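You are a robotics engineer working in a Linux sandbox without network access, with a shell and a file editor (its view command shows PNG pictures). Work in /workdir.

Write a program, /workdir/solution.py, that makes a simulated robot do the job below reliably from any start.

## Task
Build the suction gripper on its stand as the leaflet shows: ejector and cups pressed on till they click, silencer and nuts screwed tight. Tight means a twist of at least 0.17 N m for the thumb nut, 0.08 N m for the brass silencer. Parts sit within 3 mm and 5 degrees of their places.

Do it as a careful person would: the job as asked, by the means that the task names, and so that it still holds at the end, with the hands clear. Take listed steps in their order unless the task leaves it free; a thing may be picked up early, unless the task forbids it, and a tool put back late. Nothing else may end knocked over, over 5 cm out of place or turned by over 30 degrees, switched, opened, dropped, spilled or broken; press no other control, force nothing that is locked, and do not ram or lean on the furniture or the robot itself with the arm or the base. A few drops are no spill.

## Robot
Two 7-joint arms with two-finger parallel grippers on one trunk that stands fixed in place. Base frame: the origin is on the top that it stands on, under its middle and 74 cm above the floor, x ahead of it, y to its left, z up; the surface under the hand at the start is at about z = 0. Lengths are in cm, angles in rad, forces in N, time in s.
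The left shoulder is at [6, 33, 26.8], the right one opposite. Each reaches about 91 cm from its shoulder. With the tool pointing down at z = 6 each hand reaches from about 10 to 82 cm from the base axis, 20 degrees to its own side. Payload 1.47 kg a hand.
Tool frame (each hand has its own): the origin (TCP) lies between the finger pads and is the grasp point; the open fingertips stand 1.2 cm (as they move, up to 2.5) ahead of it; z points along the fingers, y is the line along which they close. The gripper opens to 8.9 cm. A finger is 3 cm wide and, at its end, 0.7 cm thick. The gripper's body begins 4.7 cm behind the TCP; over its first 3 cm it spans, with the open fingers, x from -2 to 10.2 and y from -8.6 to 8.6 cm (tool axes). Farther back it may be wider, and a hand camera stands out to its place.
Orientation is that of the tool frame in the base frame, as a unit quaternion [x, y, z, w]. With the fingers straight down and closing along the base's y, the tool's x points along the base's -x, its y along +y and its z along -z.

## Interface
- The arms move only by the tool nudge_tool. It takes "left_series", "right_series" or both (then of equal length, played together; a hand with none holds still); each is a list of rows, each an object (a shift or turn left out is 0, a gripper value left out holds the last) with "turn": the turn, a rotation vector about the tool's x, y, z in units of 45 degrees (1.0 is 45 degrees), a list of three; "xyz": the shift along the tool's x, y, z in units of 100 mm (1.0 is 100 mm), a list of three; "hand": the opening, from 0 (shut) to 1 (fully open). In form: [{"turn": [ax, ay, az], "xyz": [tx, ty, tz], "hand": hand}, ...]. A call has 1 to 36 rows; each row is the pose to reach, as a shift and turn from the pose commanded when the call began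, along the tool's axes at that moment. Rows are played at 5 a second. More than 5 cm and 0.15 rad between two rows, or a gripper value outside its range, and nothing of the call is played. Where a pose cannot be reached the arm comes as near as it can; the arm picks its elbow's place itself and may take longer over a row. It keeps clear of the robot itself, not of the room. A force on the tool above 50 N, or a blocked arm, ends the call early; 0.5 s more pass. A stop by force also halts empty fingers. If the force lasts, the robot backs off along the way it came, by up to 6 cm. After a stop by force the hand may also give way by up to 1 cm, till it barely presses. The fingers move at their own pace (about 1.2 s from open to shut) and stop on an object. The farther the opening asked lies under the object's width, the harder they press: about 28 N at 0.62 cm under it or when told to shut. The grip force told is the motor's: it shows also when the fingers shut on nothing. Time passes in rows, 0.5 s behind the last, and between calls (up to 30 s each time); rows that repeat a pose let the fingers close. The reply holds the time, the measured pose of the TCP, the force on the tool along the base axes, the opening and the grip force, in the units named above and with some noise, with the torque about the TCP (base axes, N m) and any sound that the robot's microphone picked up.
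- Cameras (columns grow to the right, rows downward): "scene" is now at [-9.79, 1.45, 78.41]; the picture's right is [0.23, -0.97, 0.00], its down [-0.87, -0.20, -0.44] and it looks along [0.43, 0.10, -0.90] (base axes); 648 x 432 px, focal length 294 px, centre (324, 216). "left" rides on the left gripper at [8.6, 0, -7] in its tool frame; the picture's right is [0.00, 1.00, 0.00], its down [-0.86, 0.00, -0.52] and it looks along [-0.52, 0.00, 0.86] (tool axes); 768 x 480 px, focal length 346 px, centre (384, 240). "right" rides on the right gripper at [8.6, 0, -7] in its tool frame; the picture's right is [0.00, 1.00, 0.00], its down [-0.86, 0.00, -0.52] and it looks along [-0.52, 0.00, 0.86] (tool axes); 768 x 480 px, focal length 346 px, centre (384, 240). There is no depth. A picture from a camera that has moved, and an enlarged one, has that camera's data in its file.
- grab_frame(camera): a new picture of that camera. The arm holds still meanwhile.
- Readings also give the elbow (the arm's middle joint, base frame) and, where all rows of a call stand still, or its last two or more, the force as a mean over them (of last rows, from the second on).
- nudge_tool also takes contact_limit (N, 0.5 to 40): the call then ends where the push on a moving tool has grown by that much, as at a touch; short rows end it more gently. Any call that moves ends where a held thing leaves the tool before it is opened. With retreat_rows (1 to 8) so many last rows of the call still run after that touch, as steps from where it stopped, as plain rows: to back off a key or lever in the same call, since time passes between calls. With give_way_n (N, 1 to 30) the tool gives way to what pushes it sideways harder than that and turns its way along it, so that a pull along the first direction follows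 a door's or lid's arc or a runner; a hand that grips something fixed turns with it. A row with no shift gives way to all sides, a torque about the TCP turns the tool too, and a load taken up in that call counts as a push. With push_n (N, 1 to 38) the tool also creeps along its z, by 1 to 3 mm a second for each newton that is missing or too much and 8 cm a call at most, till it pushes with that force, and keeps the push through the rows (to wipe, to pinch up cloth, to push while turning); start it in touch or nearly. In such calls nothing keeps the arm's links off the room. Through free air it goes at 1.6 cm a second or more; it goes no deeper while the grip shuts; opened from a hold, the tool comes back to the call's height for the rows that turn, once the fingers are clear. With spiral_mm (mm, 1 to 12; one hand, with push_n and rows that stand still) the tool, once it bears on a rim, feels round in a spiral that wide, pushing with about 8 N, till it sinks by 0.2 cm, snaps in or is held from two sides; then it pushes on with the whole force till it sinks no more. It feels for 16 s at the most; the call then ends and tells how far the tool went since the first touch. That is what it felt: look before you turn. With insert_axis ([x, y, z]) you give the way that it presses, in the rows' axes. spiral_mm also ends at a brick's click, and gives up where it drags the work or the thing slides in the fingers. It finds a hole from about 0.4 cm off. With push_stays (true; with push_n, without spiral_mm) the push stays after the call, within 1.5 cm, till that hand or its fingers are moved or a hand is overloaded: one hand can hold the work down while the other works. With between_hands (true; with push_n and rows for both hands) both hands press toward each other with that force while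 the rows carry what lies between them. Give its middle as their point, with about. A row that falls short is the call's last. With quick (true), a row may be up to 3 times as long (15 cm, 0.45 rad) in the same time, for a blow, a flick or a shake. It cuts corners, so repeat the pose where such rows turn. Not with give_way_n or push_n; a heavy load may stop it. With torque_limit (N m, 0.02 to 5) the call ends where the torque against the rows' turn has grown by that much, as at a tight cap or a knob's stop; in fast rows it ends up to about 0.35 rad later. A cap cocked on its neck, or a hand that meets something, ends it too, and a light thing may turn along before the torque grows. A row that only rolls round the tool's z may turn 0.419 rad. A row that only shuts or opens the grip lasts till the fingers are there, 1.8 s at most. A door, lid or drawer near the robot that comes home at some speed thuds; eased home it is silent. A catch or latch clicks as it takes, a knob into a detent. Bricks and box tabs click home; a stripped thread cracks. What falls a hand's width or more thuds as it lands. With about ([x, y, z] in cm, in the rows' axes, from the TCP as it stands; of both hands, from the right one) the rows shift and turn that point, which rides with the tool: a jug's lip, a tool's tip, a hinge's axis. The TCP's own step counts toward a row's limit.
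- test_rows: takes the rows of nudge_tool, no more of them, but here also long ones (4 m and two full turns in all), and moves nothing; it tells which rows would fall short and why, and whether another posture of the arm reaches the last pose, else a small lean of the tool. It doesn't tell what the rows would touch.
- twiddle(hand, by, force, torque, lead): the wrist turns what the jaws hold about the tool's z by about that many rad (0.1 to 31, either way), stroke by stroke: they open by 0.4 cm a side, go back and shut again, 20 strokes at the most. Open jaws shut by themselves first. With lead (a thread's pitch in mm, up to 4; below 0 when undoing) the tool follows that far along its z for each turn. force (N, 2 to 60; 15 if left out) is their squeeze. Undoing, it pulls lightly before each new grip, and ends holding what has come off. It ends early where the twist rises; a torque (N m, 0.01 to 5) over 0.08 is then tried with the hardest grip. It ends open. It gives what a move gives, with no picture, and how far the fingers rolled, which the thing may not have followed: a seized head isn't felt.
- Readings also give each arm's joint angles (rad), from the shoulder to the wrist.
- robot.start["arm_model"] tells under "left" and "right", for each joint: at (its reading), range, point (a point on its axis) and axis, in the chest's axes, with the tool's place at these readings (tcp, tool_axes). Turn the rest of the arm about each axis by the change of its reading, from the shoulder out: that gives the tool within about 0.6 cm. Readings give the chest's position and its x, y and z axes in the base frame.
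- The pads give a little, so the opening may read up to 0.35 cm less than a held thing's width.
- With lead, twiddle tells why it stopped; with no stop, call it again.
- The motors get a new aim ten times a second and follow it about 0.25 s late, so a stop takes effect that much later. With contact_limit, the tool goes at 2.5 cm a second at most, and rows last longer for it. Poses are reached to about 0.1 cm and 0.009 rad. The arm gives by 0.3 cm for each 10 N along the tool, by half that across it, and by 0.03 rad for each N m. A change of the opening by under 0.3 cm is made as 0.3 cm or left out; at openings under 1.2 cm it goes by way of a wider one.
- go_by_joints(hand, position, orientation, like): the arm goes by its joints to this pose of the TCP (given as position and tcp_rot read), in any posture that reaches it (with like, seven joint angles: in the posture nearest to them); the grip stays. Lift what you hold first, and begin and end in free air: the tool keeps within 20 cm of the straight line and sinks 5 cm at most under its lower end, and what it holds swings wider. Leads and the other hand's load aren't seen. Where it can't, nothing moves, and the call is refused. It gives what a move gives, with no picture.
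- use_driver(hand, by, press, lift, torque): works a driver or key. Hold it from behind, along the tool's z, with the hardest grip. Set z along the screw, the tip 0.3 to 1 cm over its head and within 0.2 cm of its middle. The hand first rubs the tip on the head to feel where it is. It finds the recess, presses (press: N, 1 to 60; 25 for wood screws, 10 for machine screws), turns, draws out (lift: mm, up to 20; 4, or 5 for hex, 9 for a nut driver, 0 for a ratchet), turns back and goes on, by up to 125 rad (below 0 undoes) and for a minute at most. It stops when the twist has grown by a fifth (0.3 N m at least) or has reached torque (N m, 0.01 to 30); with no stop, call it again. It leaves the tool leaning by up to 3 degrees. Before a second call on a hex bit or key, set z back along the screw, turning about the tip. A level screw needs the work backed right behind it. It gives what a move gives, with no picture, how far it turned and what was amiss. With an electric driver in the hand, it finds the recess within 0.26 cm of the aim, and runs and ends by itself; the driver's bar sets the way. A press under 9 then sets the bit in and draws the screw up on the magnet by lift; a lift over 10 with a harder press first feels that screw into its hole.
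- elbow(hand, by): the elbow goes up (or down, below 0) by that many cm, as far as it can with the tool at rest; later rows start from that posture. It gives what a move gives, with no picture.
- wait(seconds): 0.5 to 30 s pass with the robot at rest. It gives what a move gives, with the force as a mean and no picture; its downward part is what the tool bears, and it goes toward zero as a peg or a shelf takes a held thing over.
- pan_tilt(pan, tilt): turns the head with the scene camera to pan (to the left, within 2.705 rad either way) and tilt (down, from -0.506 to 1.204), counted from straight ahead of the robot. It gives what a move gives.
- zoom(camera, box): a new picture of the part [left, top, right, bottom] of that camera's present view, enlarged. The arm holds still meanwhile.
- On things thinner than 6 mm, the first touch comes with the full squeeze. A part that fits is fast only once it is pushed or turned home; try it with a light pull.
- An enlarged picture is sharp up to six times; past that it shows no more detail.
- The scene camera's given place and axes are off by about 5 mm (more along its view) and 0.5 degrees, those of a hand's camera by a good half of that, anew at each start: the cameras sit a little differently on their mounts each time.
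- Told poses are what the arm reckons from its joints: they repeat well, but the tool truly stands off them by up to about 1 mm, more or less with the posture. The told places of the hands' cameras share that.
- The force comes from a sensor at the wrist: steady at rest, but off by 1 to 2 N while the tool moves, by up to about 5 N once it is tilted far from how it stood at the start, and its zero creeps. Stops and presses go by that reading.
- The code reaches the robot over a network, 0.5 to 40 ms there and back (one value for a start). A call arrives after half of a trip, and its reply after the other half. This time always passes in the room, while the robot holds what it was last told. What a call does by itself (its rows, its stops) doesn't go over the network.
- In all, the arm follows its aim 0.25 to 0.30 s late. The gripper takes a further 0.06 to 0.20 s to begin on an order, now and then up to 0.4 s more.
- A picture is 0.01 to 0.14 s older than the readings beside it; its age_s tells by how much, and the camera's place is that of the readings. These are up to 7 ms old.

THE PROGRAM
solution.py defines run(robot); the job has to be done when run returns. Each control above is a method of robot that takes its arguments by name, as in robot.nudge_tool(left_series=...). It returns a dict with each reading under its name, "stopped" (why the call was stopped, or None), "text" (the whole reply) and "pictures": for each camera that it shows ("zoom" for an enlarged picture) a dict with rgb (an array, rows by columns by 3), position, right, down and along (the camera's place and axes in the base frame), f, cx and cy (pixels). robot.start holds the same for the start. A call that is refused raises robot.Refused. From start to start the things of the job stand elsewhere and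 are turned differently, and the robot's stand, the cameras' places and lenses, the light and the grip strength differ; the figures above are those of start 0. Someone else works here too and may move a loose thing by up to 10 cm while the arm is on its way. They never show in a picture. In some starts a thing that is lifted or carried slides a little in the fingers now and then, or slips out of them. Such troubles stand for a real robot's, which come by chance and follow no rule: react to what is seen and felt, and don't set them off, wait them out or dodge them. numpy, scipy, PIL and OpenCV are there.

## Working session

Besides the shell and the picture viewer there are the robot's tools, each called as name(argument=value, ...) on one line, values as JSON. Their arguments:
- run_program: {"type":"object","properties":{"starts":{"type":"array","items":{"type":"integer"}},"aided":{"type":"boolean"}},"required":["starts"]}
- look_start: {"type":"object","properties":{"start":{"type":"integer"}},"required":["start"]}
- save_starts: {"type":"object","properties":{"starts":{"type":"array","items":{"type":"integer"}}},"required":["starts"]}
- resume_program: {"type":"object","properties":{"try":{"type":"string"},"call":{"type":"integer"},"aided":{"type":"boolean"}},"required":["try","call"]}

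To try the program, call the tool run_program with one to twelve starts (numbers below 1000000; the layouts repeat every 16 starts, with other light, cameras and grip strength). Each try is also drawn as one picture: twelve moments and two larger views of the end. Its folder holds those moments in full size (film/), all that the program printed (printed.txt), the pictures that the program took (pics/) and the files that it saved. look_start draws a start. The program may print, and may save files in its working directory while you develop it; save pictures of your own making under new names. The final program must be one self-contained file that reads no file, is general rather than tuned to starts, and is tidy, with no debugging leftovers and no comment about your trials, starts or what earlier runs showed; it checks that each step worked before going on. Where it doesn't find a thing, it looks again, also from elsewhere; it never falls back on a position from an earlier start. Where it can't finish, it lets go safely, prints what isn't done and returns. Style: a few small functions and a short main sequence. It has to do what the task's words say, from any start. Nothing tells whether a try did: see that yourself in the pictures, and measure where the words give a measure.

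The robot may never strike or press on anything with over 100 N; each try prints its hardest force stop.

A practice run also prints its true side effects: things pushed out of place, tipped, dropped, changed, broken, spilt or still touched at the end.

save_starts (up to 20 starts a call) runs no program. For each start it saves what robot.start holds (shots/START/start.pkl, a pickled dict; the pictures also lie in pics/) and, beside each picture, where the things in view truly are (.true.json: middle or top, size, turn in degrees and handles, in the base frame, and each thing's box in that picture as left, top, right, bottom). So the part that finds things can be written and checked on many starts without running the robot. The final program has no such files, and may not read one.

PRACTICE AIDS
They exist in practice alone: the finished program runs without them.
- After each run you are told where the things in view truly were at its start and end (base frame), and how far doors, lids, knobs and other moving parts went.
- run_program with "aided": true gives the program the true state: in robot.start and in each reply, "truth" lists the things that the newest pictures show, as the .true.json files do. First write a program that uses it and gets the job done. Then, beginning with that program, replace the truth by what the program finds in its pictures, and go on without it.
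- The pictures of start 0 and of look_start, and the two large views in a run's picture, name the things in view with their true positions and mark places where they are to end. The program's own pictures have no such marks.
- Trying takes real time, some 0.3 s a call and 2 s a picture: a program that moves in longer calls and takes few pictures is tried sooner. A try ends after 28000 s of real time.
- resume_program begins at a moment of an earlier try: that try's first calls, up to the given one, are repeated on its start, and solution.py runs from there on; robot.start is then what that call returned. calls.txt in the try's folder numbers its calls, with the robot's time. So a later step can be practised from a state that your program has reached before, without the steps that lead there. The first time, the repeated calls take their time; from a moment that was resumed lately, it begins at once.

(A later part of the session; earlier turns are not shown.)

```bash
cd /workdir/dev; cat s0_head.py s3_view.py s4_find.py
```

```text
"""Builds the suction gripper on its stand, in the leaflet's order.

Every part is found by fitting a model of its shape to the pictures. A part that does not stand
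upright is passed from one hand to the other to turn it. Lengths are in cm; poses are 4 x 4 matrices.
"""
from contextlib import suppress
from copy import copy
from dataclasses import dataclass, replace
from itertools import product

import cv2
import numpy as np
from numpy.linalg import inv
from scipy.spatial.distance import cdist
from scipy.spatial.transform import Rotation

X, Y, Z = np.eye(3)
HANDS = ("left", "right")


class Trouble(Exception):
    """A step did not work."""


class Refused(Trouble):
    """The robot would not make a move."""


class Lost(Trouble):
    """A part is no longer where it was thought to be."""


# ---------------------------------------------------------------- poses

def unit(v):
    return v / (np.linalg.norm(v, axis=-1, keepdims=True) + 1e-12)


def pose(at=(0, 0, 0), axes=np.eye(3)):
    T = np.eye(4)
    T[:3, :3], T[:3, 3] = axes, at
    return T


def turn(axis, degrees):
    return pose(axes=Rotation.from_rotvec(np.radians(degrees) * axis).as_matrix())


def step(v):
    """The pose of a shift v[:3] and a rotation vector v[3:]."""
    return pose(v[:3], cv2.Rodrigues(np.array(v[3:6], float))[0])


def between(A, B):
    """The shift and rotation vector that lead from A to B, in A's axes."""
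    D = inv(A) @ B
    return np.r_[D[:3, 3], Rotation.from_matrix(D[:3, :3]).as_rotvec()]


def apply(T, points):
    return np.asarray(points) @ T[:3, :3].T + T[:3, 3]


def degrees_between(a, b):
    return np.degrees(np.arccos(np.clip(unit(a) @ unit(b), -1, 1)))


# ---------------------------------------------------------------- seeing

class View:
    """A picture, with its camera's pose as told and the shapes known to stand in the way."""

    def __init__(self, picture, white, mount=np.eye(4)):
        self.rgb = picture["rgb"].astype(np.float32) / np.float32(white)
        self.f, self.centre = picture["f"], np.array([picture["cx"], picture["cy"]]) - 0.5
        axes = np.c_[picture["right"], picture["down"], picture["along"]]
        self.told = pose(picture["position"], Rotation.from_matrix(axes).as_matrix())
        self.mount = mount
        self.screens, self.blurs = [], {}
        self.news = np.ones((*self.rgb.shape[:2], 6), np.uint8)      # 0 where a known thing has that colour

    def outside(self, triangles):
        """A mask that is 0 on and round the triangles (camera frame)."""
        mask = np.ones(self.rgb.shape[:2], np.uint8)
        for triangle in self.pixels(triangles[(triangles[..., 2] > 0.5).all(1)]).astype(np.int32):
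            cv2.fillConvexPoly(mask, triangle, 0)
        return cv2.erode(mask, np.ones((7, 7)))

    def dark_spots(self, area, cm):
        """A mask of the spots, 0.5 to 3.5 cm wide at cm pixels to the cm, that are darker than the area."""
        blue = self.blurred(1)[..., 2]
        round_about = cv2.morphologyEx(blue, cv2.MORPH_CLOSE, np.ones((int(3.5 * cm) + 1,) * 2))
        darker = blue < np.minimum(np.median(blue[area]), round_about) - 0.09
        return cv2.morphologyEx(np.uint8(darker), cv2.MORPH_OPEN, np.ones((int(0.5 * cm) + 1,) * 2))

    def expect(self, shape, T):
        """Notes a known shape: what it hides, and where its colours show."""
        self.screens.append((shape, T))
        triangles = apply(inv(self.camera) @ T, shape.triangles)
        for colour in set(shape.colours):
            mask = self.outside(triangles[shape.colours == colour])
            if shape is HOLDER.shape and colour == DARK and not mask.all():     # a black part on its plate stays news
                rims = np.ptp(shape.triangles[..., 2], axis=1) > 0.2
                mask |= self.dark_spots(mask == 0, self.f / triangles[..., 2].max()) & self.outside(triangles[rims])
            self.news[..., min(colour, LIGHT)] *= mask

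    @property
    def camera(self):
        return self.told @ self.mount

    @property
    def bare(self):
        view = copy(self)
        view.screens = []
        return view

    def pixels(self, points):
        return self.f * points[..., :2] / points[..., 2:] + self.centre

    def rays(self, pixels):
        return np.c_[(pixels - self.centre) / self.f, np.ones(len(pixels))]

    def shows(self, points):
        """Which points of the camera's frame are in the picture and not behind a screen."""
        uv = self.pixels(points)
        ok = (points[:, 2] > 1) & (uv > 3).all(1) & (uv < np.array(self.rgb.shape[1::-1]) - 4).all(1)
        for shape, T in self.screens:
            ok &= shape.cast(inv(self.camera) @ T, points / points[:, 2:])[0] > points[:, 2]
        return ok

    def blurred(self, sigma):
        sigma = 2 ** (round(2 * np.log2(max(sigma, 1))) / 2)
        if sigma not in self.blurs:
            self.blurs = dict([*self.blurs.items()][-1:])
            self.blurs[sigma] = cv2.GaussianBlur(cv2.log(self.rgb + 0.2), (0, 0), sigma)
        return self.blurs[sigma]

    def edges(self, shape, T):
        """Index, pixel, picture normal and length (cm across the view) of the shape's visible edge points."""
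        i = shape.edges_seen(T)
        i = i[self.shows(apply(T, shape.points[i]))]
        p = apply(T, shape.points[i])
        uv = self.pixels(p)
        way = (self.pixels(p + 0.01 * shape.tangents[i] @ T[:3, :3].T) - uv) * 100 * p[:, 2:] / self.f
        return i, uv, unit(way) @ [[0, 1], [-1, 0]], shape.lengths[i] * np.linalg.norm(way, axis=1)

    def match(self, shape, T, reach):
        """For each visible edge point, the best edge of the picture within reach (cm) and its weight."""
        i, uv, normal, length = self.edges(shape, T)
        if len(i) == 0:
            return i, uv, normal, length, length
        reach = max(3.0, reach * self.f / apply(T, shape.middle)[2])
        sigma, across = max(1.0, reach / 8), np.linspace(-reach, reach, 25)
        spots = uv[:, None] + across[:, None] * normal[:, None]

        def read(shift):
            q = (spots + sigma * shift[:, None]).astype(np.float32)
            return cv2.remap(self.blurred(sigma), q[..., 0], q[..., 1], cv2.INTER_LINEAR, None, cv2.BORDER_REPLICATE)

        side = normal @ [[0, 1], [-1, 0]]
        a, b, c, d = (read(s * normal + 1.5 * t * side) for s, t in product((1, -1), repeat=2))
        rise = np.linalg.norm(a + b - c - d, axis=2) - np.linalg.norm(a - b + c - d, axis=2)
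        peak = (rise[:, 1:-1] >= rise[:, :-2]) & (rise[:, 1:-1] > rise[:, 2:])
        strength = np.maximum(rise[:, 1:-1] - 0.03, 0) * peak
        strength = strength / (strength + 0.12)
        k = (strength * np.exp(-1.5 * (across[1:-1] / reach) ** 2)).argmax(1)
        row = np.arange(len(i))
        lo, mid, hi = (rise[row, k + j] for j in range(3))
        found = across[k + 1] + np.clip((hi - lo) / (4 * mid - 2 * lo - 2 * hi + 1e-9), -1, 1) * reach / 12
        return i, uv + found[:, None] * normal, normal, length, strength[row, k]


def adjust(shape, views, place, spread, reaches):
    """Finds the numbers x for which the shape's edges meet those of the pictures.

    place(x) gives the shape's pose in each view's camera frame, spread how far each number may be from 0.
    Returns x, the share of the edges that were met, and their length beyond what chance would meet."""
    x, stiffness = np.zeros(len(spread)), np.power(spread, -2.0)
    for reach in reaches:
        matches = [view.match(shape, T, reach) for view, T in zip(views, place(x))]
        length, strength = (np.concatenate([m[k] for m in matches]) for k in (3, 4))

        def misses(x):
            points = [apply(T, shape.points[m[0]]) for T, m in zip(place(x), matches)]
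            return np.concatenate([((v.pixels(p) - m[1]) * m[2]).sum(1) * p[:, 2] / v.f
                                   for v, p, m in zip(views, points, matches)])

        miss = misses(x)
        J = np.array([(misses(x + d) - miss) / 1e-4 for d in 1e-4 * np.eye(len(x))]).T
        change = 0 * x
        for width in reach * np.array([1, 0.5, 0.3, 0.25]):
            near = 1 / (1 + ((miss + J @ change) / width) ** 2)
            weighted = J.T * length * strength * near ** 2 / width ** 2
            change = -np.linalg.solve(weighted @ J + np.diag(stiffness), weighted @ miss + stiffness * x)
        x = x + change
    met = (length * strength * near).sum()
    return x, met / (length.sum() + 1e-9), met - 0.2 * length.sum()



def ramp(values, none, full):
    return np.clip((values - none) / (full - none), 0, 1)


def colour_shares(rgb):
    """How well each pixel goes with BLUE, RED, BRASS, DARK, LIGHT and STEEL, from 0 to 1."""
    r, g, b = np.moveaxis(rgb, -1, 0) / (rgb.sum(-1) + 0.3)
    blue, red = ramp(b - r, 0.08, 0.18), ramp(r - g, 0.14, 0.24)
    brass = ramp(g - b, 0.03, 0.09) * (1 - red)
    grey, level = 1 - np.maximum.reduce([blue, red, brass]), rgb.mean(-1)
    return np.stack([blue, red, brass, grey * ramp(level, 0.7, 0.5), grey * ramp(level, 0.45, 0.65), grey / 2], -1)


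def colour_votes(rgb, news):
    """How much each pixel speaks for or against each colour; a colour that known things have there is no news."""
    return np.minimum(2 * colour_shares(rgb) - 1, news) * (2, 3, 2, 2, 1, 0.5)


def ground_height(ground, points):
    """The height of the table, holder or stand under each point."""
    height = np.zeros(points.shape[:-1])
    for thing in ground:
        local = apply(inv(thing.T), points)
        for half_x, half_y, z in thing.kind.floors:
            over = (np.abs(local[..., :2]) < (half_x - 0.25, half_y - 0.25)).all(-1) & (local[..., 2] > z - 1.3)
            height[over] = np.maximum(height[over], z)
    return height


def settle(shape, T, eye, ground):
    """Shifts the pose along the line of sight till the shape rests on what is under it."""
    slide = np.linspace(-2.5, 2.5, 251)[:, None] * unit(apply(T, shape.middle) - eye)
    corners = apply(T, shape.corners)
    points = slide[:, None] + corners[corners[:, 2] < corners[:, 2].min() + 1.2]
    air = (points[..., 2] - ground_height(ground, points)).min(1)
    return pose(slide[np.argmin(20 * np.abs(air) + np.linalg.norm(slide, axis=1))]) @ T


def refine(shape, T, views, spread, reaches, axes=np.eye(3), nudges=(), costs=0):
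    """Fits a pose by shifts and turns about the axes, starting from T and from each nudge off it.

    Gives the pose, the share of its edges that were met and its score; shifts and turns may have costs."""
    frame, fits = pose(apply(T, shape.middle), axes), []
    for nudge in (np.zeros(6), *nudges):
        def moved(x):
            return frame @ step(nudge + x) @ inv(frame) @ T

        x, share, surplus = adjust(shape, views, lambda x: [inv(v.camera) @ moved(x) for v in views], spread, reaches)
        score = surplus / shape.radius + sum(colour_score(v, shape, moved(x)) for v in views)
        fits.append((score - np.sum(costs * np.abs(nudge + x)), moved(x), share, score))
    return max(fits, key=lambda fit: fit[0])[1:]


def colour_samples(view, shape, T):
    """Pixels spread over the shape at T (camera frame), its colours there and the area of each, in radii squared."""
    middle = apply(T, shape.middle)
    spots = middle + np.c_[np.mgrid[-10:11, -10:11].reshape(2, -1).T, np.zeros(441)] * shape.radius / 8
    rays = spots / spots[:, 2:]
    depth, colour = shape.cast(T, rays)
    i = np.nonzero(colour >= 0)[0]
    i = i[view.shows(rays[i] * depth[i, None])]
    return view.pixels(rays[i]), colour[i], 1 / 64


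def within(points, zone):
    return ((points > zone[0]) & (points < zone[1])).all(1)


def cue_spots(kind, view, ground, zone):
    """Places in the zone (two corners) that show the kind's colour, the clearest first, with the floor's height."""
    pixels = view.f * kind.shape.radius * view.camera[2, 2] / -view.camera[2, 3]
    stride = int(np.clip(pixels / 6, 1, 12))
    v, u = np.mgrid[:view.rgb.shape[0]:stride, :view.rgb.shape[1]:stride]
    rgb, news = (cv2.resize(np.float32(image), u.shape[::-1], interpolation=cv2.INTER_AREA)
                 for image in (view.rgb, view.news[..., kind.cue]))

    def spread(values, radii):
        return cv2.GaussianBlur(np.ascontiguousarray(values), (0, 0), np.clip(radii * pixels / stride, 0.3, 30))

    cue = colour_shares(rgb)[..., kind.cue] * (0.2 + 0.8 * news)
    if kind is EJECTOR:
        light, window = rgb.mean(2), np.ones((int(abs(pixels) / stride) + 2,) * 2)
        cue = cue + ramp(light / cv2.morphologyEx(light, cv2.MORPH_OPEN, window), 1.2, 2)
    clear = np.where(spread(cue, 0.3) > 0.06, 1 + spread(cue, 0.3) - spread(cue, 1), 0)
    order = np.argsort(-clear, axis=None)[:(clear > 0).sum()]
    rays = view.rays(np.c_[u.flat[order], v.flat[order]] + stride / 2) @ view.camera[:3, :3].T
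    eye, spots = view.camera[:3, 3], []
    for level in sorted({0, *(floor[2] for thing in ground for floor in thing.kind.floors)}):
        points = eye + rays * (level + kind.cue_z - eye[2]) / np.minimum(rays[:, 2:], -0.1)
        ok = (ground_height(ground, points) == level) & within(points, zone)
        ok[ok] = view.shows(apply(inv(view.camera), points[ok]))
        spots += [(rank, points[rank], level) for rank in np.nonzero(ok)[0]]
    return [spot[1:] for spot in sorted(spots, key=lambda spot: spot[0])]


def patch_round(view, middle, scale):
    """Maps of the edges in eight directions and of the colours, 101 pixels wide, round a pixel of the picture."""
    def cut(image):
        warp = np.c_[scale * np.eye(2), 50 - scale * middle]
        return cv2.warpAffine(image, warp, (101, 101), borderMode=cv2.BORDER_REPLICATE)

    rgb = cut(cv2.GaussianBlur(view.rgb, (0, 0), max(0.3, 0.5 / scale)))
    down, right = np.gradient(cv2.GaussianBlur(np.log(rgb + 0.2), (0, 0), 0.8), axis=(0, 1))
    rise = np.stack([np.linalg.norm(np.cos(a) * right + np.sin(a) * down, axis=2) for a in np.arange(8) * np.pi / 8], 2)
    rise = np.maximum(rise - np.roll(rise, 4, 2) - 0.008, 0)
    return np.dstack([rise / (rise + 0.04) - 0.3, colour_votes(rgb, cut(view.news))]).astype(np.float32)


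def guesses(kind, view, spot, level):
    """The poses near the spot that suit the picture best, out of all the ways that the kind can lie."""
    shape, eye, to_camera = kind.shape, view.camera[:3, 3], inv(view.camera)
    seen = apply(to_camera, spot)
    middle, scale = view.pixels(seen), 20 * seen[2] / (shape.radius * view.f)
    windows = np.lib.stride_tricks.sliding_window_view(patch_round(view, middle, scale), (41, 41), axis=(0, 1))
    found = []
    for rest, period in kind.rests:
        height = level + (apply(rest, shape.middle) - apply(rest, shape.corners))[:, 2].max()

        def lying(ray, yaw):
            return pose(eye + ray * (height - eye[2]) / ray[2]) @ turn(Z, yaw) @ rest @ pose(-shape.middle)

        rated = []
        for yaw in range(0, period, 12 if shape.radius < 4 else 4):
            T = to_camera @ lying(spot - eye, yaw)
            _, edge, normal, length = view.bare.edges(shape, T)
            face, colour, area = colour_samples(view.bare, shape, T)
            u, v = np.clip(np.rint((np.r_[edge, face] - middle) * scale + 30), 0, 60).astype(int).T
            channel = np.r_[np.rint(np.arctan2(normal[:, 1], normal[:, 0]) * 8 / np.pi).astype(int) % 8, 8 + colour]
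            score = np.tensordot(np.r_[length / shape.radius, np.full(len(face), area)], windows[v, u, channel], 1)
            shift = np.array(np.unravel_index(score.argmax(), score.shape))[::-1] - 20
            ray = view.camera[:3, :3] @ view.rays((middle + shift / scale)[None])[0]
            rated.append((score.max(), lying(ray, yaw)))
        peaks = [r for k, r in enumerate(rated) if r[0] >= max(rated[k - 1][0], rated[(k + 1) % len(rated)][0])]
        found += sorted(peaks, key=lambda r: -r[0])[:3]
    return sorted(found, key=lambda r: -r[0])[:4]


def rate(kind, T, view, ground):
    """Fits a guess to the picture; gives a score and the pose."""
    shape, eye = kind.shape, view.camera[:3, 3]
    fine = max(0.12, 2.5 * np.linalg.norm(apply(T, shape.middle) - eye) / view.f)
    lean = 0.03 if kind in PARTS else 0.002
    reaches = np.geomspace(max(fine, 0.12 * shape.radius + 0.1), fine, 5)
    T = refine(shape, T, [view], (1, 1, 0.02, lean, lean, 0.2), reaches)[0]
    T, _, score = refine(shape, settle(shape, T, eye, ground), [view], (1, 1, 0.01, lean, lean, 0.2), [fine])
    return score, T


def colour_score(view, shape, T):
    uv, colour, area = colour_samples(view, shape, inv(view.camera) @ T)
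    u, v = np.rint(uv).astype(int).T
    return area * colour_votes(view.rgb[v, u], view.news[v, u])[np.arange(len(u)), colour].sum()


def overlap(view, thing, other):
    """The share of the thing that the picture would show at the other's place and about its depth."""
    points = apply(inv(view.camera), thing.cloud)
    depth = other.kind.shape.cast(inv(view.camera) @ other.T, points / points[:, 2:])[0]
    return np.mean(np.abs(depth - points[:, 2]) < max(3, other.kind.shape.radius))


def find(kind, views, ground, zone, tries, known=()):
    """Things of that kind in the pictures, other than the known ones, as (score, thing), the best first."""
    found, spacing = [], min(kind.shape.radius, 10)
    for view in views:
        tried = []
        for spot, level in cue_spots(kind, view, ground, zone):
            if len(tried) < tries and all(np.linalg.norm(spot - other) > spacing for other in tried):
                tried.append(spot)
                likely = [T for score, T in guesses(kind, view, spot, level) if score > 0.5 * kind.sure]
                found += [(*rate(kind, T, view, ground), view) for T in likely]
    best = []
    for score, T, view in sorted(found, key=lambda entry: -entry[0]):
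        thing = Thing(kind, T, kind not in (STAND, LEAFLET))
        if all(overlap(view, thing, other) < 0.35 for other in (*known, *(other for _, other in best))):
            best.append((score, thing))
    return best
```

```bash
cd /workdir/dev; cat s8_job.py
```

```text
# ---------------------------------------------------------------- moving and looking about

def travel(bench, hand, goal, work=None):
    """Swings the arm to a pose in free air, in a posture from which it can go on to the pose of work."""
    for _ in range(2):
        for legs in bench.routes(hand, goal, work):
            if hand.go(*legs[0]):
                if all(hand.go(*leg) for leg in legs[1:]):
                    return
                break
    raise Trouble(f"the {hand.name} arm has no free way")


def rise(hand):
    """Draws the hand back along its fingers and lifts it to the height for travel."""
    if aloft(hand.T, hand.boxes)[2, 3] > hand.T[2, 3] + 0.5:
        if hand.T[2, 2] > -0.995:
            hand.move(backed(hand.T), pace=1.5)
        hand.move(aloft(hand.T, hand.boxes), pace=1.5)


def park(bench, hand):
    """Takes the arm out of the way; if it is too hemmed in to swing, it first goes straight towards open space."""
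    if np.linalg.norm((hand.T - hand.home)[:3, 3]) > 2:
        rise(hand)
        try:
            travel(bench, hand, hand.home)
        except Trouble:
            hand.move(pose(12 * unit((32, 25 * hand.side, 42) - hand.T[:3, 3])) @ hand.T, contact_limit=8)
            travel(bench, hand, hand.home)


def come_to(bench, hand, T, work, gap=None):
    """Brings the hand down to T from above, with the other hand out of the way."""
    park(bench, bench.other(hand))
    rise(hand)
    travel(bench, hand, aloft(T, hand.boxes), work)
    if hand.move(T, gap=gap, contact_limit=8) or np.linalg.norm((hand.T - T)[:3, 3]) > 0.5:
        raise Trouble(f"the {hand.name} hand did not get down")


def ball(middle, radius):
    return middle + radius * np.r_[np.eye(3), -np.eye(3)]


def with_screens(view, things):
    for thing in things:
        view.expect(thing.kind.shape, thing.T)
    return view


def overview(bench, front=3, back=60, side=54):
    """Pictures of the whole bench, with the arms out of the way."""
    for hand in bench.hands:
        park(bench, hand)
    views = [bench.head.shoot([*product((front, back), (y - 22, y + 22), [0])]) for y in (30 - side, 0, side - 30)]
    return views + [hand.look([*product((front, back), (0, hand.side * side), [0])]) for hand in bench.hands]


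def view_of_end(hand):
    """A picture of the bench's end, taken by the parked hand."""
    hand.move(hand.home @ turn(Y, 25))
    view = hand.look([(x, hand.side * y, 0) for x in (0, 70) for y in (40, 80)])
    hand.move(hand.home)
    return view


def views_of_stand(bench, hand, margin=0):
    """Pictures of the stand from all round."""
    views = []
    for yaw, back, height in ((90, 1, 21), (180, -1, 25), (-90, 1, 21), (0, 4, 31)):
        T = pose(bench.stand.T[:3, 3] + (height + margin / 2) * Z) @ turn(Z, yaw) @ DOWN @ pose(back * X)
        if bench.room(T, gripper_boxes(OPEN)) > 2 and bench.postures(hand, T):
            come_to(bench, hand, T, T, OPEN)
            views.append(hand.look(np.r_[bench.stand.cloud, ball(bench.stand.T[:3, 3], 7 + margin)[[0, 1, 3, 4]]]))
    return views


def calibrate(camera, views, stand, spread, enough):
    """Fits the stand's pose (six numbers) and the camera's seat (six more) till enough edges are met."""
    spread, vague, fits = np.array(spread), [0, 1] if camera.name in HANDS else [9, 10], []
    for shift in sorted(product(range(-3, 4), repeat=2), key=np.linalg.norm):
        start = np.zeros(12)
        start[vague] = shift * spread[vague]

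        def place(x):
            return [inv(view.told @ step((start + x)[6:])) @ stand.T @ step(start + x) for view in views]

        x, share, _ = adjust(STAND.shape, views, place, spread, (1.5, 1, 0.6, 0.4, 0.25, 0.15, 0.1, 0.1))
        fits.append((share, start + x))
        if share > enough:
            break
    share, x = max(fits, key=lambda fit: fit[0])
    if share < enough / 2:
        raise Trouble(f"the {camera.name} camera does not see the stand")
    stand.T, camera.mount[:] = stand.T @ step(x), step(x[6:])


def find_large(bench, kind, view):
    zone = np.array([(1, -50, 0), (62 + kind.cue_z, 55, 20)])
    for score, thing in find(kind, [with_screens(view, bench.things)], [], zone, 25 if kind is LEAFLET else 6):
        if score > kind.sure and thing.middle[0] < 80 and abs(thing.middle[1]) < 50:
            bench.things.append(thing)
            return thing
    raise Trouble(f"the {kind.name} is not to be seen")


def find_parts(bench, views, zone, tries, doubt):
    """Adds the parts that are still missing, as far as the pictures show them; tells whether all are known."""
    for view in views:
        with_screens(view, bench.things)
    for kind in PARTS:
        missing = kind.count - sum(thing.kind is kind for thing in bench.parts)
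        found = find(kind, views, bench.ground, np.array(zone), tries + missing, bench.parts) if missing else []
        found = [(score, bench.doubts_about(part), part) for score, part in found]
        found = [(score - 2 * doubts, part) for score, doubts, part in found if score - doubt * doubts > kind.sure]
        for _, part in sorted(found, key=lambda pair: -pair[0])[:missing]:
            bench.things.append(part)
            for view in views:
                view.expect(kind.shape, part.T)
    return len(bench.parts) == sum(kind.count for kind in PARTS)


def survey(bench, far=None, near=None):
    """Finds the holder and the loose parts anew: from afar, if need be round the stand, and last in the outskirts."""
    far = far or overview(bench)
    bench.things = [thing for thing in bench.things if not thing.loose]
    holder = find_large(bench, HOLDER, bench.head.shoot(ball(30 * X, 60)))
    holder.T = refine(HOLDER.shape, holder.T, far[:3], (1, 1, 0.01, 0.002, 0.002, 0.1), (1.2, 0.7, 0.4, 0.3))[0]
    if find_parts(bench, far, [(1, -52, 0), (63, 58, 5)], 3, 2):
        return
    near = near or views_of_stand(bench, bench.hands[int(bench.stand.middle[1] > 10)], 6)
    if not find_parts(bench, near, [(1, -52, 0), (63, 58, 9)], 12, 2):
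        views = overview(bench, -12, 72, 62) + [view_of_end(hand) for hand in bench.hands]
        find_parts(bench, views, bench.stand.T[:3, 3] + [(-41, -65, 0), (38, 65, 9)], 20, 0)


def get_to_know(bench):
    """Finds everything on the bench, and how the three cameras really sit."""
    bench.things = [thing for thing in bench.things if thing.kind is POST]
    for hand in sorted(bench.hands, key=lambda hand: -hand.side * hand.T[1, 3]):
        hand.go(hand.home, hand.home_q)
    bench.head.aim(0.04 * bench.setbacks * (-1) ** bench.setbacks)
    view = bench.head.shoot(ball(30 * X, 60))
    bench.leaflet, bench.stand = find_large(bench, LEAFLET, view), find_large(bench, STAND, view)
    far, near = overview(bench), []
    for hand in bench.hands:
        views = views_of_stand(bench, hand)
        calibrate(hand.camera, views, bench.stand, [1, 1, 0.003, 3e-4, 3e-4, 0.05] + [0.3] * 3 + [0.006] * 3, 0.45)
        near += views
    fits = [refine(STAND.shape, bench.stand.T @ key, near, (0.1, 0.1, 0.003, 3e-4, 3e-4, 0.01), (0.2, 0.15, 0.15))
            for key in (FLAT, turn(Z, 180))]
    bench.stand.T = max(fits, key=lambda fit: fit[2])[0]
    calibrate(bench.head, far[:3], bench.stand, [1e-4] * 6 + [0.1, 0.1, 0.3, 0.01, 0.01, 0.003], 0.2)
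    bench.leaflet.T = rate(LEAFLET, bench.leaflet.T, view.bare, [])[1]
    survey(bench, far, near)


# ---------------------------------------------------------------- picking up

SIDEWAYS = [np.r_[x, y, 0, 0, 0, 0] for x, y in product((0.2, -0.2), repeat=2)]
SLIDES = [np.r_[x, y, z, 0, pitch, 0] for x, z in product((0, 0.2, -0.2, 0.55, -0.55, 0.9, -0.9), (0, 0.35, 0.7))
          for y, pitch in ((0, 0), (0.15, 0), (-0.15, 0), (0, 0.17), (0, -0.17))][1:]
CLOSE, FINE = (0.5, 0.35, 0.2, 0.12, 0.08, 0.08), (0.25, 0.2, 0.15, 0.1, 0.08, 0.08)


def all_but(bench, thing):
    return [other for other in bench.things if other is not thing]


def look_at(bench, hand, part):
    """Finds the part anew from close by; tells whether it lies as it was thought to."""
    kind, middle = part.kind, part.middle
    view = with_screens(hand.look(ball(middle, kind.shape.radius + 2)), all_but(bench, part))
    found = find(kind, [view], bench.ground, middle + np.outer((-1, 1), np.full(3, kind.shape.radius + 1.5)), 4)
    fits = [rate(kind, part.T, view, bench.ground), *[(score, thing.T) for score, thing in found]]
    score, T = max(fits, key=lambda fit: fit[0])
    if score < kind.sure and refine(kind.shape, T, [view], np.full(6, 0.001), [0.12])[1] < 0.35:
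        bench.doubts.append(middle)
        raise Lost(f"the {kind.name} is gone")
    T = min((T @ turn(Z, a) for a in kind.turns), key=lambda T: np.abs(T - part.T)[:3, :3].sum())
    change, part.T = between(part.T, T), T
    return np.linalg.norm(change[:3]) < 0.8 and np.linalg.norm(change[3:]) < 0.25


def close_on(hand, part, grip):
    """Moves in from the pose for looking, and shuts the fingers on the part."""
    T = part.T @ grip.tool
    hand.move(backed(T, 5), gap=grip.width + grip.spare)
    if hand.move(T, contact_limit=5) and np.linalg.norm((hand.T - T)[:3, 3]) > 0.25:
        hand.move(backed(T))
        raise Trouble(f"the fingers met something on the way to the {part.kind.name}")
    hand.grip(0)
    if not max(0.3, 0.7 * grip.width - part.kind.give) < hand.gap < grip.width + grip.slack:
        hand.grip(grip.width + grip.spare)
        hand.move(backed(T))
        raise Trouble(f"the fingers missed the {part.kind.name}")
    hand.part, hand.hold, hand.width = part, inv(hand.T) @ part.T, grip.width


def check_hold(hand, view):
    """Measures how the part sits between the fingers; it is likelier to have slid along them than across."""
    part, shape = hand.part, hand.part.kind.shape
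    T, _, score = refine(shape, view.tool @ hand.hold @ hand.squash, [view], (0.15, 0.15, 0.1, 0.03, 0.07, 0.03),
                         FINE, view.tool[:3, :3], SLIDES, costs=(2 / shape.radius, 0, 1 / shape.radius, 0, 1.5, 0))
    if score < 0.5:
        raise Trouble(f"the {part.kind.name} sits askew in the fingers")
    hand.hold = inv(view.tool) @ T @ inv(hand.squash)
    part.T = hand.T @ hand.hold


def let_go(hand):
    hand.part = None
    hand.grip(hand.width + 1.2)


def pick_up(bench, hand, part, grip):
    """Picks the part up, unless a close look shows that the grip has to be chosen anew."""
    try:
        come_to(bench, hand, backed(part.T @ grip.tool), part.T @ grip.tool, grip.width + 3)
        if not look_at(bench, hand, part):
            return False
        hand.lay = part.T
        close_on(hand, part, grip)
    except Trouble:
        hand.failures.append(part.T @ grip.tool)
        raise
    rise(hand)
    return True


def pass_on(bench, giver, giving, taking, T):
    """Hands the part to the other hand in mid-air."""
    taker, part = bench.other(giver), giver.part
    travel(bench, giver, T @ giving.tool)
    check_hold(giver, giver.look(ball(part.middle, part.kind.shape.radius + 1)))
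    if not apart(replace(giving, tool=inv(giver.hold)), taking, 0.1):
        raise Trouble(f"the {part.kind.name} has slid too far to be passed on")
    giver.move(T @ inv(giver.hold))
    travel(bench, taker, backed(T @ taking.tool, BACK + 3), T @ taking.tool)
    taker.move(backed(part.T @ taking.tool), gap=taking.width + taking.spare)
    view = taker.look(ball(part.middle, part.kind.shape.radius + 1))
    view.expect(finger_shape(giver.gap, 0.25), giver.T)
    seen = refine(part.kind.shape, part.T @ giver.squash, [view], (0.3, 0.3, 0.04, 0.02, 0.02, 0.02),
                  CLOSE, view.camera[:3, :3])[0]
    part.T = seen @ inv(giver.squash)
    close_on(taker, part, taking)
    taker.lay = FLAT
    let_go(giver)
    giver.move(backed(giver.T, BACK + 3), pace=1.5)
    return taker


def set_down(bench, hand):
    """Puts the held part down where there is room round it."""
    park(bench, bench.other(hand))
    rise(hand)
    for place in free_places(bench, hand):
        tool = place @ inv(hand.hold)
        room = bench.room(pose(Z) @ tool, gripper_boxes(hand.width + 1.2), hand.part)
        if room > 1.5 and any(bench.routes(hand, aloft(tool, hand.boxes), tool)):
            come_to(bench, hand, pose(3 * Z) @ tool, tool)
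            hand.move(pose(-Z) @ tool, pace=0.2, contact_limit=3)
            let_go(hand)
            rise(hand)
            return
    raise Trouble("there is no free place on the bench")


def move_aside(bench, part):
    """Carries the part to a free place or, if it is hemmed in, its nearest neighbour that can be taken."""
    def distance(thing):
        return cdist(thing.cloud[::5], part.cloud[::5]).min()

    for thing in sorted((thing for thing in bench.parts if thing.loose and distance(thing) < 5), key=distance):
        plan = plan_to_move(bench, thing)
        if plan:
            return pick_up(bench, plan[0], thing, plan[1]) and set_down(bench, plan[0])
    bench.doubts.append(part.middle)
    for hand in bench.hands:
        hand.failures.clear()
    raise Trouble(f"there is no room to pick up the {part.kind.name}")


def fetch(bench, seat):
    """Gets a part for the seat into a hand, held from above; gives that hand."""
    for _ in range(6):
        parts = sorted(bench.loose(seat.kind), key=lambda part: np.linalg.norm(part.middle - bench.stand.middle))
        if not parts:
            raise Lost(f"no {seat.kind.name} is to be seen")
        part = parts[bench.setbacks // 2 % len(parts)]
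        plan = plan_to_mount(bench, part, seat)
        if not plan:
            move_aside(bench, part)
        elif pick_up(bench, plan[0], part, plan[1]):
            return pass_on(bench, *plan) if plan[2:] else plan[0]
    raise Trouble(f"the {seat.kind.name} could not be picked up")


def clear_round_stand(bench, seats):
    """Moves away the parts that could not be reached any more once others are mounted."""
    for part in bench.parts:
        if np.linalg.norm(part.middle - bench.stand.middle) < 17:
            k, seat = next((k, seat) for k, seat in enumerate(seats) if seat.kind is part.kind)
            later = copy(bench)
            later.things = bench.things + [Thing(s.kind, bench.stand.T @ s.T, False) for s in seats[:k]]
            if not plan_to_mount(later, part, seat):
                move_aside(bench, part)
```

```bash
cd /workdir/dev; cat s5_arm.py s6_hand.py
```

```text
# ---------------------------------------------------------------- the gripper and the arm as geometry

OPEN, PAD = 8.9, 1.6
DOWN = turn(Y, 180)


def fingertip(gap):
    """How far the fingertips stand ahead of the TCP; they swing on 5.5 cm links."""
    return np.sqrt(5.5 ** 2 - (gap / 2 - 0.9) ** 2) - 3.0


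def gripper_boxes(gap):
    """Boxes (low corner, high corner) round the gripper, in the tool's frame."""
    g, tip = gap / 2, fingertip(gap)
    finger = [((-PAD, g, tip - 4.2), (PAD, g + 0.7, tip)),
              ((-0.95, g, tip - 4.2), (0.95, g + 1.35, tip - 0.85)),
              ((-1.5, min(g, 1.2), -5), (1.5, g + 2.3, tip - 3.95)),
              ((-0.9, g, -5), (0.9, g + 3.4, tip - 5)),
              ((-0.9, 3, -9), (0.9, g + 5.2 - 0.1 * gap, tip - 5.9))]
    mirrored = [((a[0], -b[1], a[2]), (b[0], -a[1], b[2])) for a, b in finger]
    body = [((-2.5, -5.2, -8), (2.5, 5.2, -4.6)), ((-3.8, -5.2, -18), (3.8, 5.2, -8)),
            ((-5.6, -1.7, -12.5), (0, 1.7, -7.9))]
    camera = [((0, -1.4, -13), (10.6, 1.4, -8)), ((6.8, -1.4, -10), (10.6, 1.4, -6.2))]
    return np.array(finger + mirrored + body + camera)


def box_distance(boxes, points):
    """The least distance of the points from the boxes; below 0 inside."""
    out = np.abs(points[:, None] - boxes.mean(1)) - (boxes[:, 1] - boxes[:, 0]) / 2
    return (np.linalg.norm(np.maximum(out, 0), axis=2) + np.minimum(out.max(2), 0)).min(initial=np.inf)


def box_points(boxes, n=2):
    shares = np.array(list(product(np.linspace(0, 1, n), repeat=3)))
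    return (boxes[:, :1] + shares * (boxes[:, 1:] - boxes[:, :1])).reshape(-1, 3)


def finger_shape(gap, margin=0.12):
    """The fingers as a camera sees them, a little enlarged."""
    return Shape([(rect(*(b - a)[:2] / 2, *(a + b)[:2] / 2), [(margin, a[2]), (margin, b[2] + margin)], DARK)
                  for a, b in gripper_boxes(gap)[[0, 1, 2, 5, 6, 7]]], 5)


class Linkage:
    """Joint angles to tool pose and back, for one arm."""

    def __init__(self, start, name):
        model, chest = start["arm_model"][name], np.array(start["chest position"])
        self.at, self.limits = np.array(model["at"]), np.array(model["range"])
        self.points, self.axes = np.array(model["point"]) + chest, unit(np.array(model["axis"]))
        self.tool = pose(model["tcp"] + chest, Rotation.from_quat(start[name + "_tcp_rot"]).as_matrix())

    def forward(self, q):
        """The tool's pose, and a point and the direction of each joint's axis."""
        T, points, axes = np.eye(4), [], []
        turns = Rotation.from_rotvec(self.axes * (q - self.at)[:, None]).as_matrix()
        for point, axis, R in zip(self.points, self.axes, turns):
            points.append(apply(T, point))
            axes.append(T[:3, :3] @ axis)
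            T = T @ pose(point - R @ point, R)
        return T @ self.tool, np.array(points), np.array(axes)

    def solve(self, goal, q):
        """Joint angles near q that reach the goal well inside their limits, or None."""
        ease = np.array([1, 1, 0.25, 1, 1, 1, 1])
        for _ in range(40):
            T, points, axes = self.forward(q)
            miss = np.r_[(goal - T)[:3, 3] / 30, cv2.Rodrigues(goal[:3, :3] @ T[:3, :3].T)[0][:, 0]]
            if np.abs(miss).max() < 2e-3:
                return q if q[3] > 0.65 else None
            J = np.r_[np.cross(axes, T[:3, 3] - points).T / 30, axes.T]
            change = ease * (J.T @ np.linalg.solve(J * ease @ J.T + 1e-3 * np.eye(6), miss))
            q = np.clip(q + change / max(1, np.abs(change).max() / 0.5), *(self.limits + (0.15, -0.15)).T)
        return None

    def postures(self, goal):
        """Postures that reach the goal, the easiest first."""
        way = goal[:3, 3] - 22 * goal[:3, 2] - self.points[0]
        swing = np.arctan2(way[1], way[0]) * self.axes[0, 2]
        found = []
        for roll, spin in product((0, 1.2, -1.2), (0, 2.2, -2.2)):
            q = self.solve(goal, np.array([swing, -0.2, 0, 2.0, roll, 1.3, spin]))
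            if q is not None and all(np.abs(q - other).max() > 0.15 for other in found):
                found.append(q)
        return sorted(found, key=self.strain)

    def turned_out(self, goal, side):
        """A posture for the goal with the shoulder turned so that it is least in the other arm's way."""
        return self.solve(goal, self.postures(goal)[0] + side * self.axes[0, 2] * np.array([1.2, 0, -1.2, 0, 0, 0, 0]))

    def strain(self, q):
        room = np.minimum(q - self.limits[:, 0], self.limits[:, 1] - q)
        return 4 * np.maximum(0.55 - room, 0).sum() + abs(q[2]) + 0.3 * abs(q[4]) + 3 * max(0, 0.35 - abs(q[5]))

    def balls(self, q):
        """The tool's pose, and the middles of balls of 6.5 cm radius that cover the arm from shoulder to flange."""
        T, p, axes = self.forward(q)
        bend = p[4] + axes[4] * ((p[3] - p[4]) @ axes[4])
        chain = [p[1], p[2], p[3], (3 * bend + p[4]) / 4, p[4], apply(T, -25 * Z), apply(T, -18 * Z)]
        return T, np.concatenate([np.linspace(a, b, 4)[1:] for a, b in zip(chain, chain[1:])])

    def keep_out(self, q):
        """Middles and radii of balls round the trunk and this arm's shoulder, which the other gripper may not enter."""
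        _, p, axes = self.forward(q)
        rods = [(p[1] - 8.8 * axes[1], p[1] + 8.8 * axes[1], 6), (p[1] * (1, 1, 0), p[1], 7.8), (p[1], p[2], 8.5),
                ((-4.7, 0, 0), (-4.7, 0, 22), 5.3)]
        return np.concatenate([np.linspace((*a, radius), (*b, radius), 9) for a, b, radius in rods])


# ---------------------------------------------------------------- the robot

STILL = np.zeros((3, 6))


def table_white(picture):
    """The colour of the grey table in a camera's first picture."""
    rgb = picture["rgb"].astype(float)
    rows, columns = rgb.shape[:2]
    top, middle = rgb[:rows // 3], rgb[rows // 3:2 * rows // 3, columns // 4:-columns // 4]
    rgb = (top if picture["position"][0] > 0 else middle).reshape(-1, 3)
    level = rgb.mean(1)
    return np.median(rgb[level > 0.7 * np.percentile(level, 70)], axis=0)


class Camera:
    def __init__(self, robot, name):
        first = robot.start["pictures"][name]
        self.robot, self.name, self.white = robot, name, table_white(first)
        self.first, self.size = View(first, self.white), np.array(first["rgb"].shape[1::-1])
        self.told, self.mount = self.first.told, np.eye(4)      # the mount is the true camera in the told one's frame

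    def aim(self, pan):
        """Turns the head to the bench."""
        self.robot.pan_tilt(pan=pan, tilt=1.1)
        self.told = View(self.robot.grab_frame(camera=self.name)["pictures"][self.name], self.white).told

    def shoot(self, points):
        """An enlarged picture that holds the points (base frame)."""
        points = apply(inv(self.told @ self.mount), points)
        uv = np.clip(self.first.pixels(points[points[:, 2] > 1]), 0, self.size)
        half = self.size / 2 * np.clip((np.ptp(uv, axis=0) / self.size).max(), 1 / 6, 0.98)
        middle = np.clip((uv.min(0) + uv.max(0)) / 2, half, self.size - half)
        box = [int(v) for v in (*(middle - half), *(middle + half))]
        return View(self.robot.zoom(camera=self.name, box=box)["pictures"]["zoom"], self.white, self.mount)


class Hand:
    """One arm with its gripper and camera."""

    def __init__(self, robot, name):
        self.robot, self.name, self.reading = robot, name, robot.start
        self.side = 1 if name == "left" else -1
        self.linkage, self.camera = Linkage(robot.start, name), Camera(robot, name)
        self.lens = inv(self.T) @ self.camera.first.told
        self.home = pose((36, self.side * 46, 60)) @ turn(Z, -self.side * 90) @ DOWN
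        self.home_q = self.linkage.turned_out(self.home, self.side)
        self.keep_out = self.linkage.keep_out(self.home_q)
        self.part = self.hold = None        # the thing held and its pose in the tool's frame
        self.width = self.lay = None        # its width there, and a pose in which it can lie on the bench
        self.clicked = False
        self.failures = []                  # poses at which it did not get hold of a part

    def read(self, what):
        return np.array(self.reading[f"{self.name}_{what}"])

    @property
    def T(self):
        return pose(self.read("position"), Rotation.from_quat(self.read("tcp_rot")).as_matrix())

    @property
    def q(self):
        return self.read("joint angles")

    @property
    def gap(self):
        return float(self.read("finger_gap"))

    @property
    def boxes(self):
        """Boxes round the gripper and what it holds."""
        held = [apply(self.hold, self.part.kind.shape.corners)] if self.part else []
        return np.array([*gripper_boxes(self.gap), *[(corners.min(0), corners.max(0)) for corners in held]])

    @property
    def squash(self):
        """How the fingers flatten the held part, in its own frame."""
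        kind, across = self.part.kind, self.hold[1, :3]
        loss = np.clip(self.width - self.gap - 0.05, 0, kind.give) / self.width
        return pose(kind.shape.middle, np.eye(3) - loss * np.outer(across, across)) @ pose(-kind.shape.middle)

    @property
    def shut(self):
        return self.gap < 0.3

    def failed_at(self, T):
        return any((np.abs(T - failure)[:3] < (0.4, 0.4, 0.4, 3)).all() for failure in self.failures)

    def call(self, control, **arguments):
        was_shut = self.shut
        try:
            self.reading = getattr(self.robot, control)(**arguments)
        except self.robot.Refused as refusal:
            raise Refused(f"the {self.name} arm refused a move ({refusal})")
        self.clicked |= any(sound in str(self.reading.get("heard")) for sound in ("snap", "click"))
        part = self.part
        if part:
            part.T = self.T @ self.hold
            if self.shut and not was_shut or "left the tool" in str(self.reading["stopped"]):
                self.part, part.T = None, pose(-part.middle[2] * Z) @ part.T
                self.grip(0)
                self.part = part if part.kind.give else None        # a soft part may be wedged above the pads
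                raise Lost(f"the {part.kind.name} slipped out of the fingers")
        return self.reading

    def play(self, steps, gap=None, **options):
        grip = {} if gap is None else {"hand": float(np.clip(gap / OPEN, 0, 1))}
        rows = [{"xyz": list(s[:3] / 10), "turn": list(s[3:] / (np.pi / 4)), **grip} for s in steps]
        return self.call("nudge_tool", **{self.name + "_series": rows}, **options)

    def move(self, goal, pace=2.5, gap=None, **options):
        """A straight move, pace cm a row; tells why it was stopped, if it was."""
        way = between(self.T, goal)
        rows = int(min(33, max(np.linalg.norm(way[:3]) / pace, np.linalg.norm(way[3:]) / 0.1))) + 1
        shares = [*np.linspace(0, 1, rows + 1)[1:], 1, 1]
        return self.play([way * share for share in shares], gap, **options)["stopped"]

    def reach(self, goal, **options):
        """A straight move that is repeated till the hand is within half a millimetre."""
        for _ in range(4):
            self.move(goal, **options)
            if np.linalg.norm((self.T - goal)[:3, 3]) < 0.05:
                break

    def go(self, T, q):
        """Swings the arm by its joints; tells whether the robot found a way."""
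        try:
            self.call("go_by_joints", hand=self.name, position=list(T[:3, 3]), like=list(q),
                      orientation=list(Rotation.from_matrix(T[:3, :3]).as_quat()))
        except Refused:
            return False
        if np.linalg.norm((self.T - T)[:3, 3]) > 1:
            raise Trouble(f"the {self.name} arm was stopped on its way")
        return True

    def grip(self, gap):
        self.play(STILL, gap)

    def look(self, points):
        self.camera.told = self.T @ self.lens
        view = self.camera.shoot(points)
        view.tool = view.told @ inv(self.lens)
        view.expect(finger_shape(self.gap), view.tool)
        return view
```

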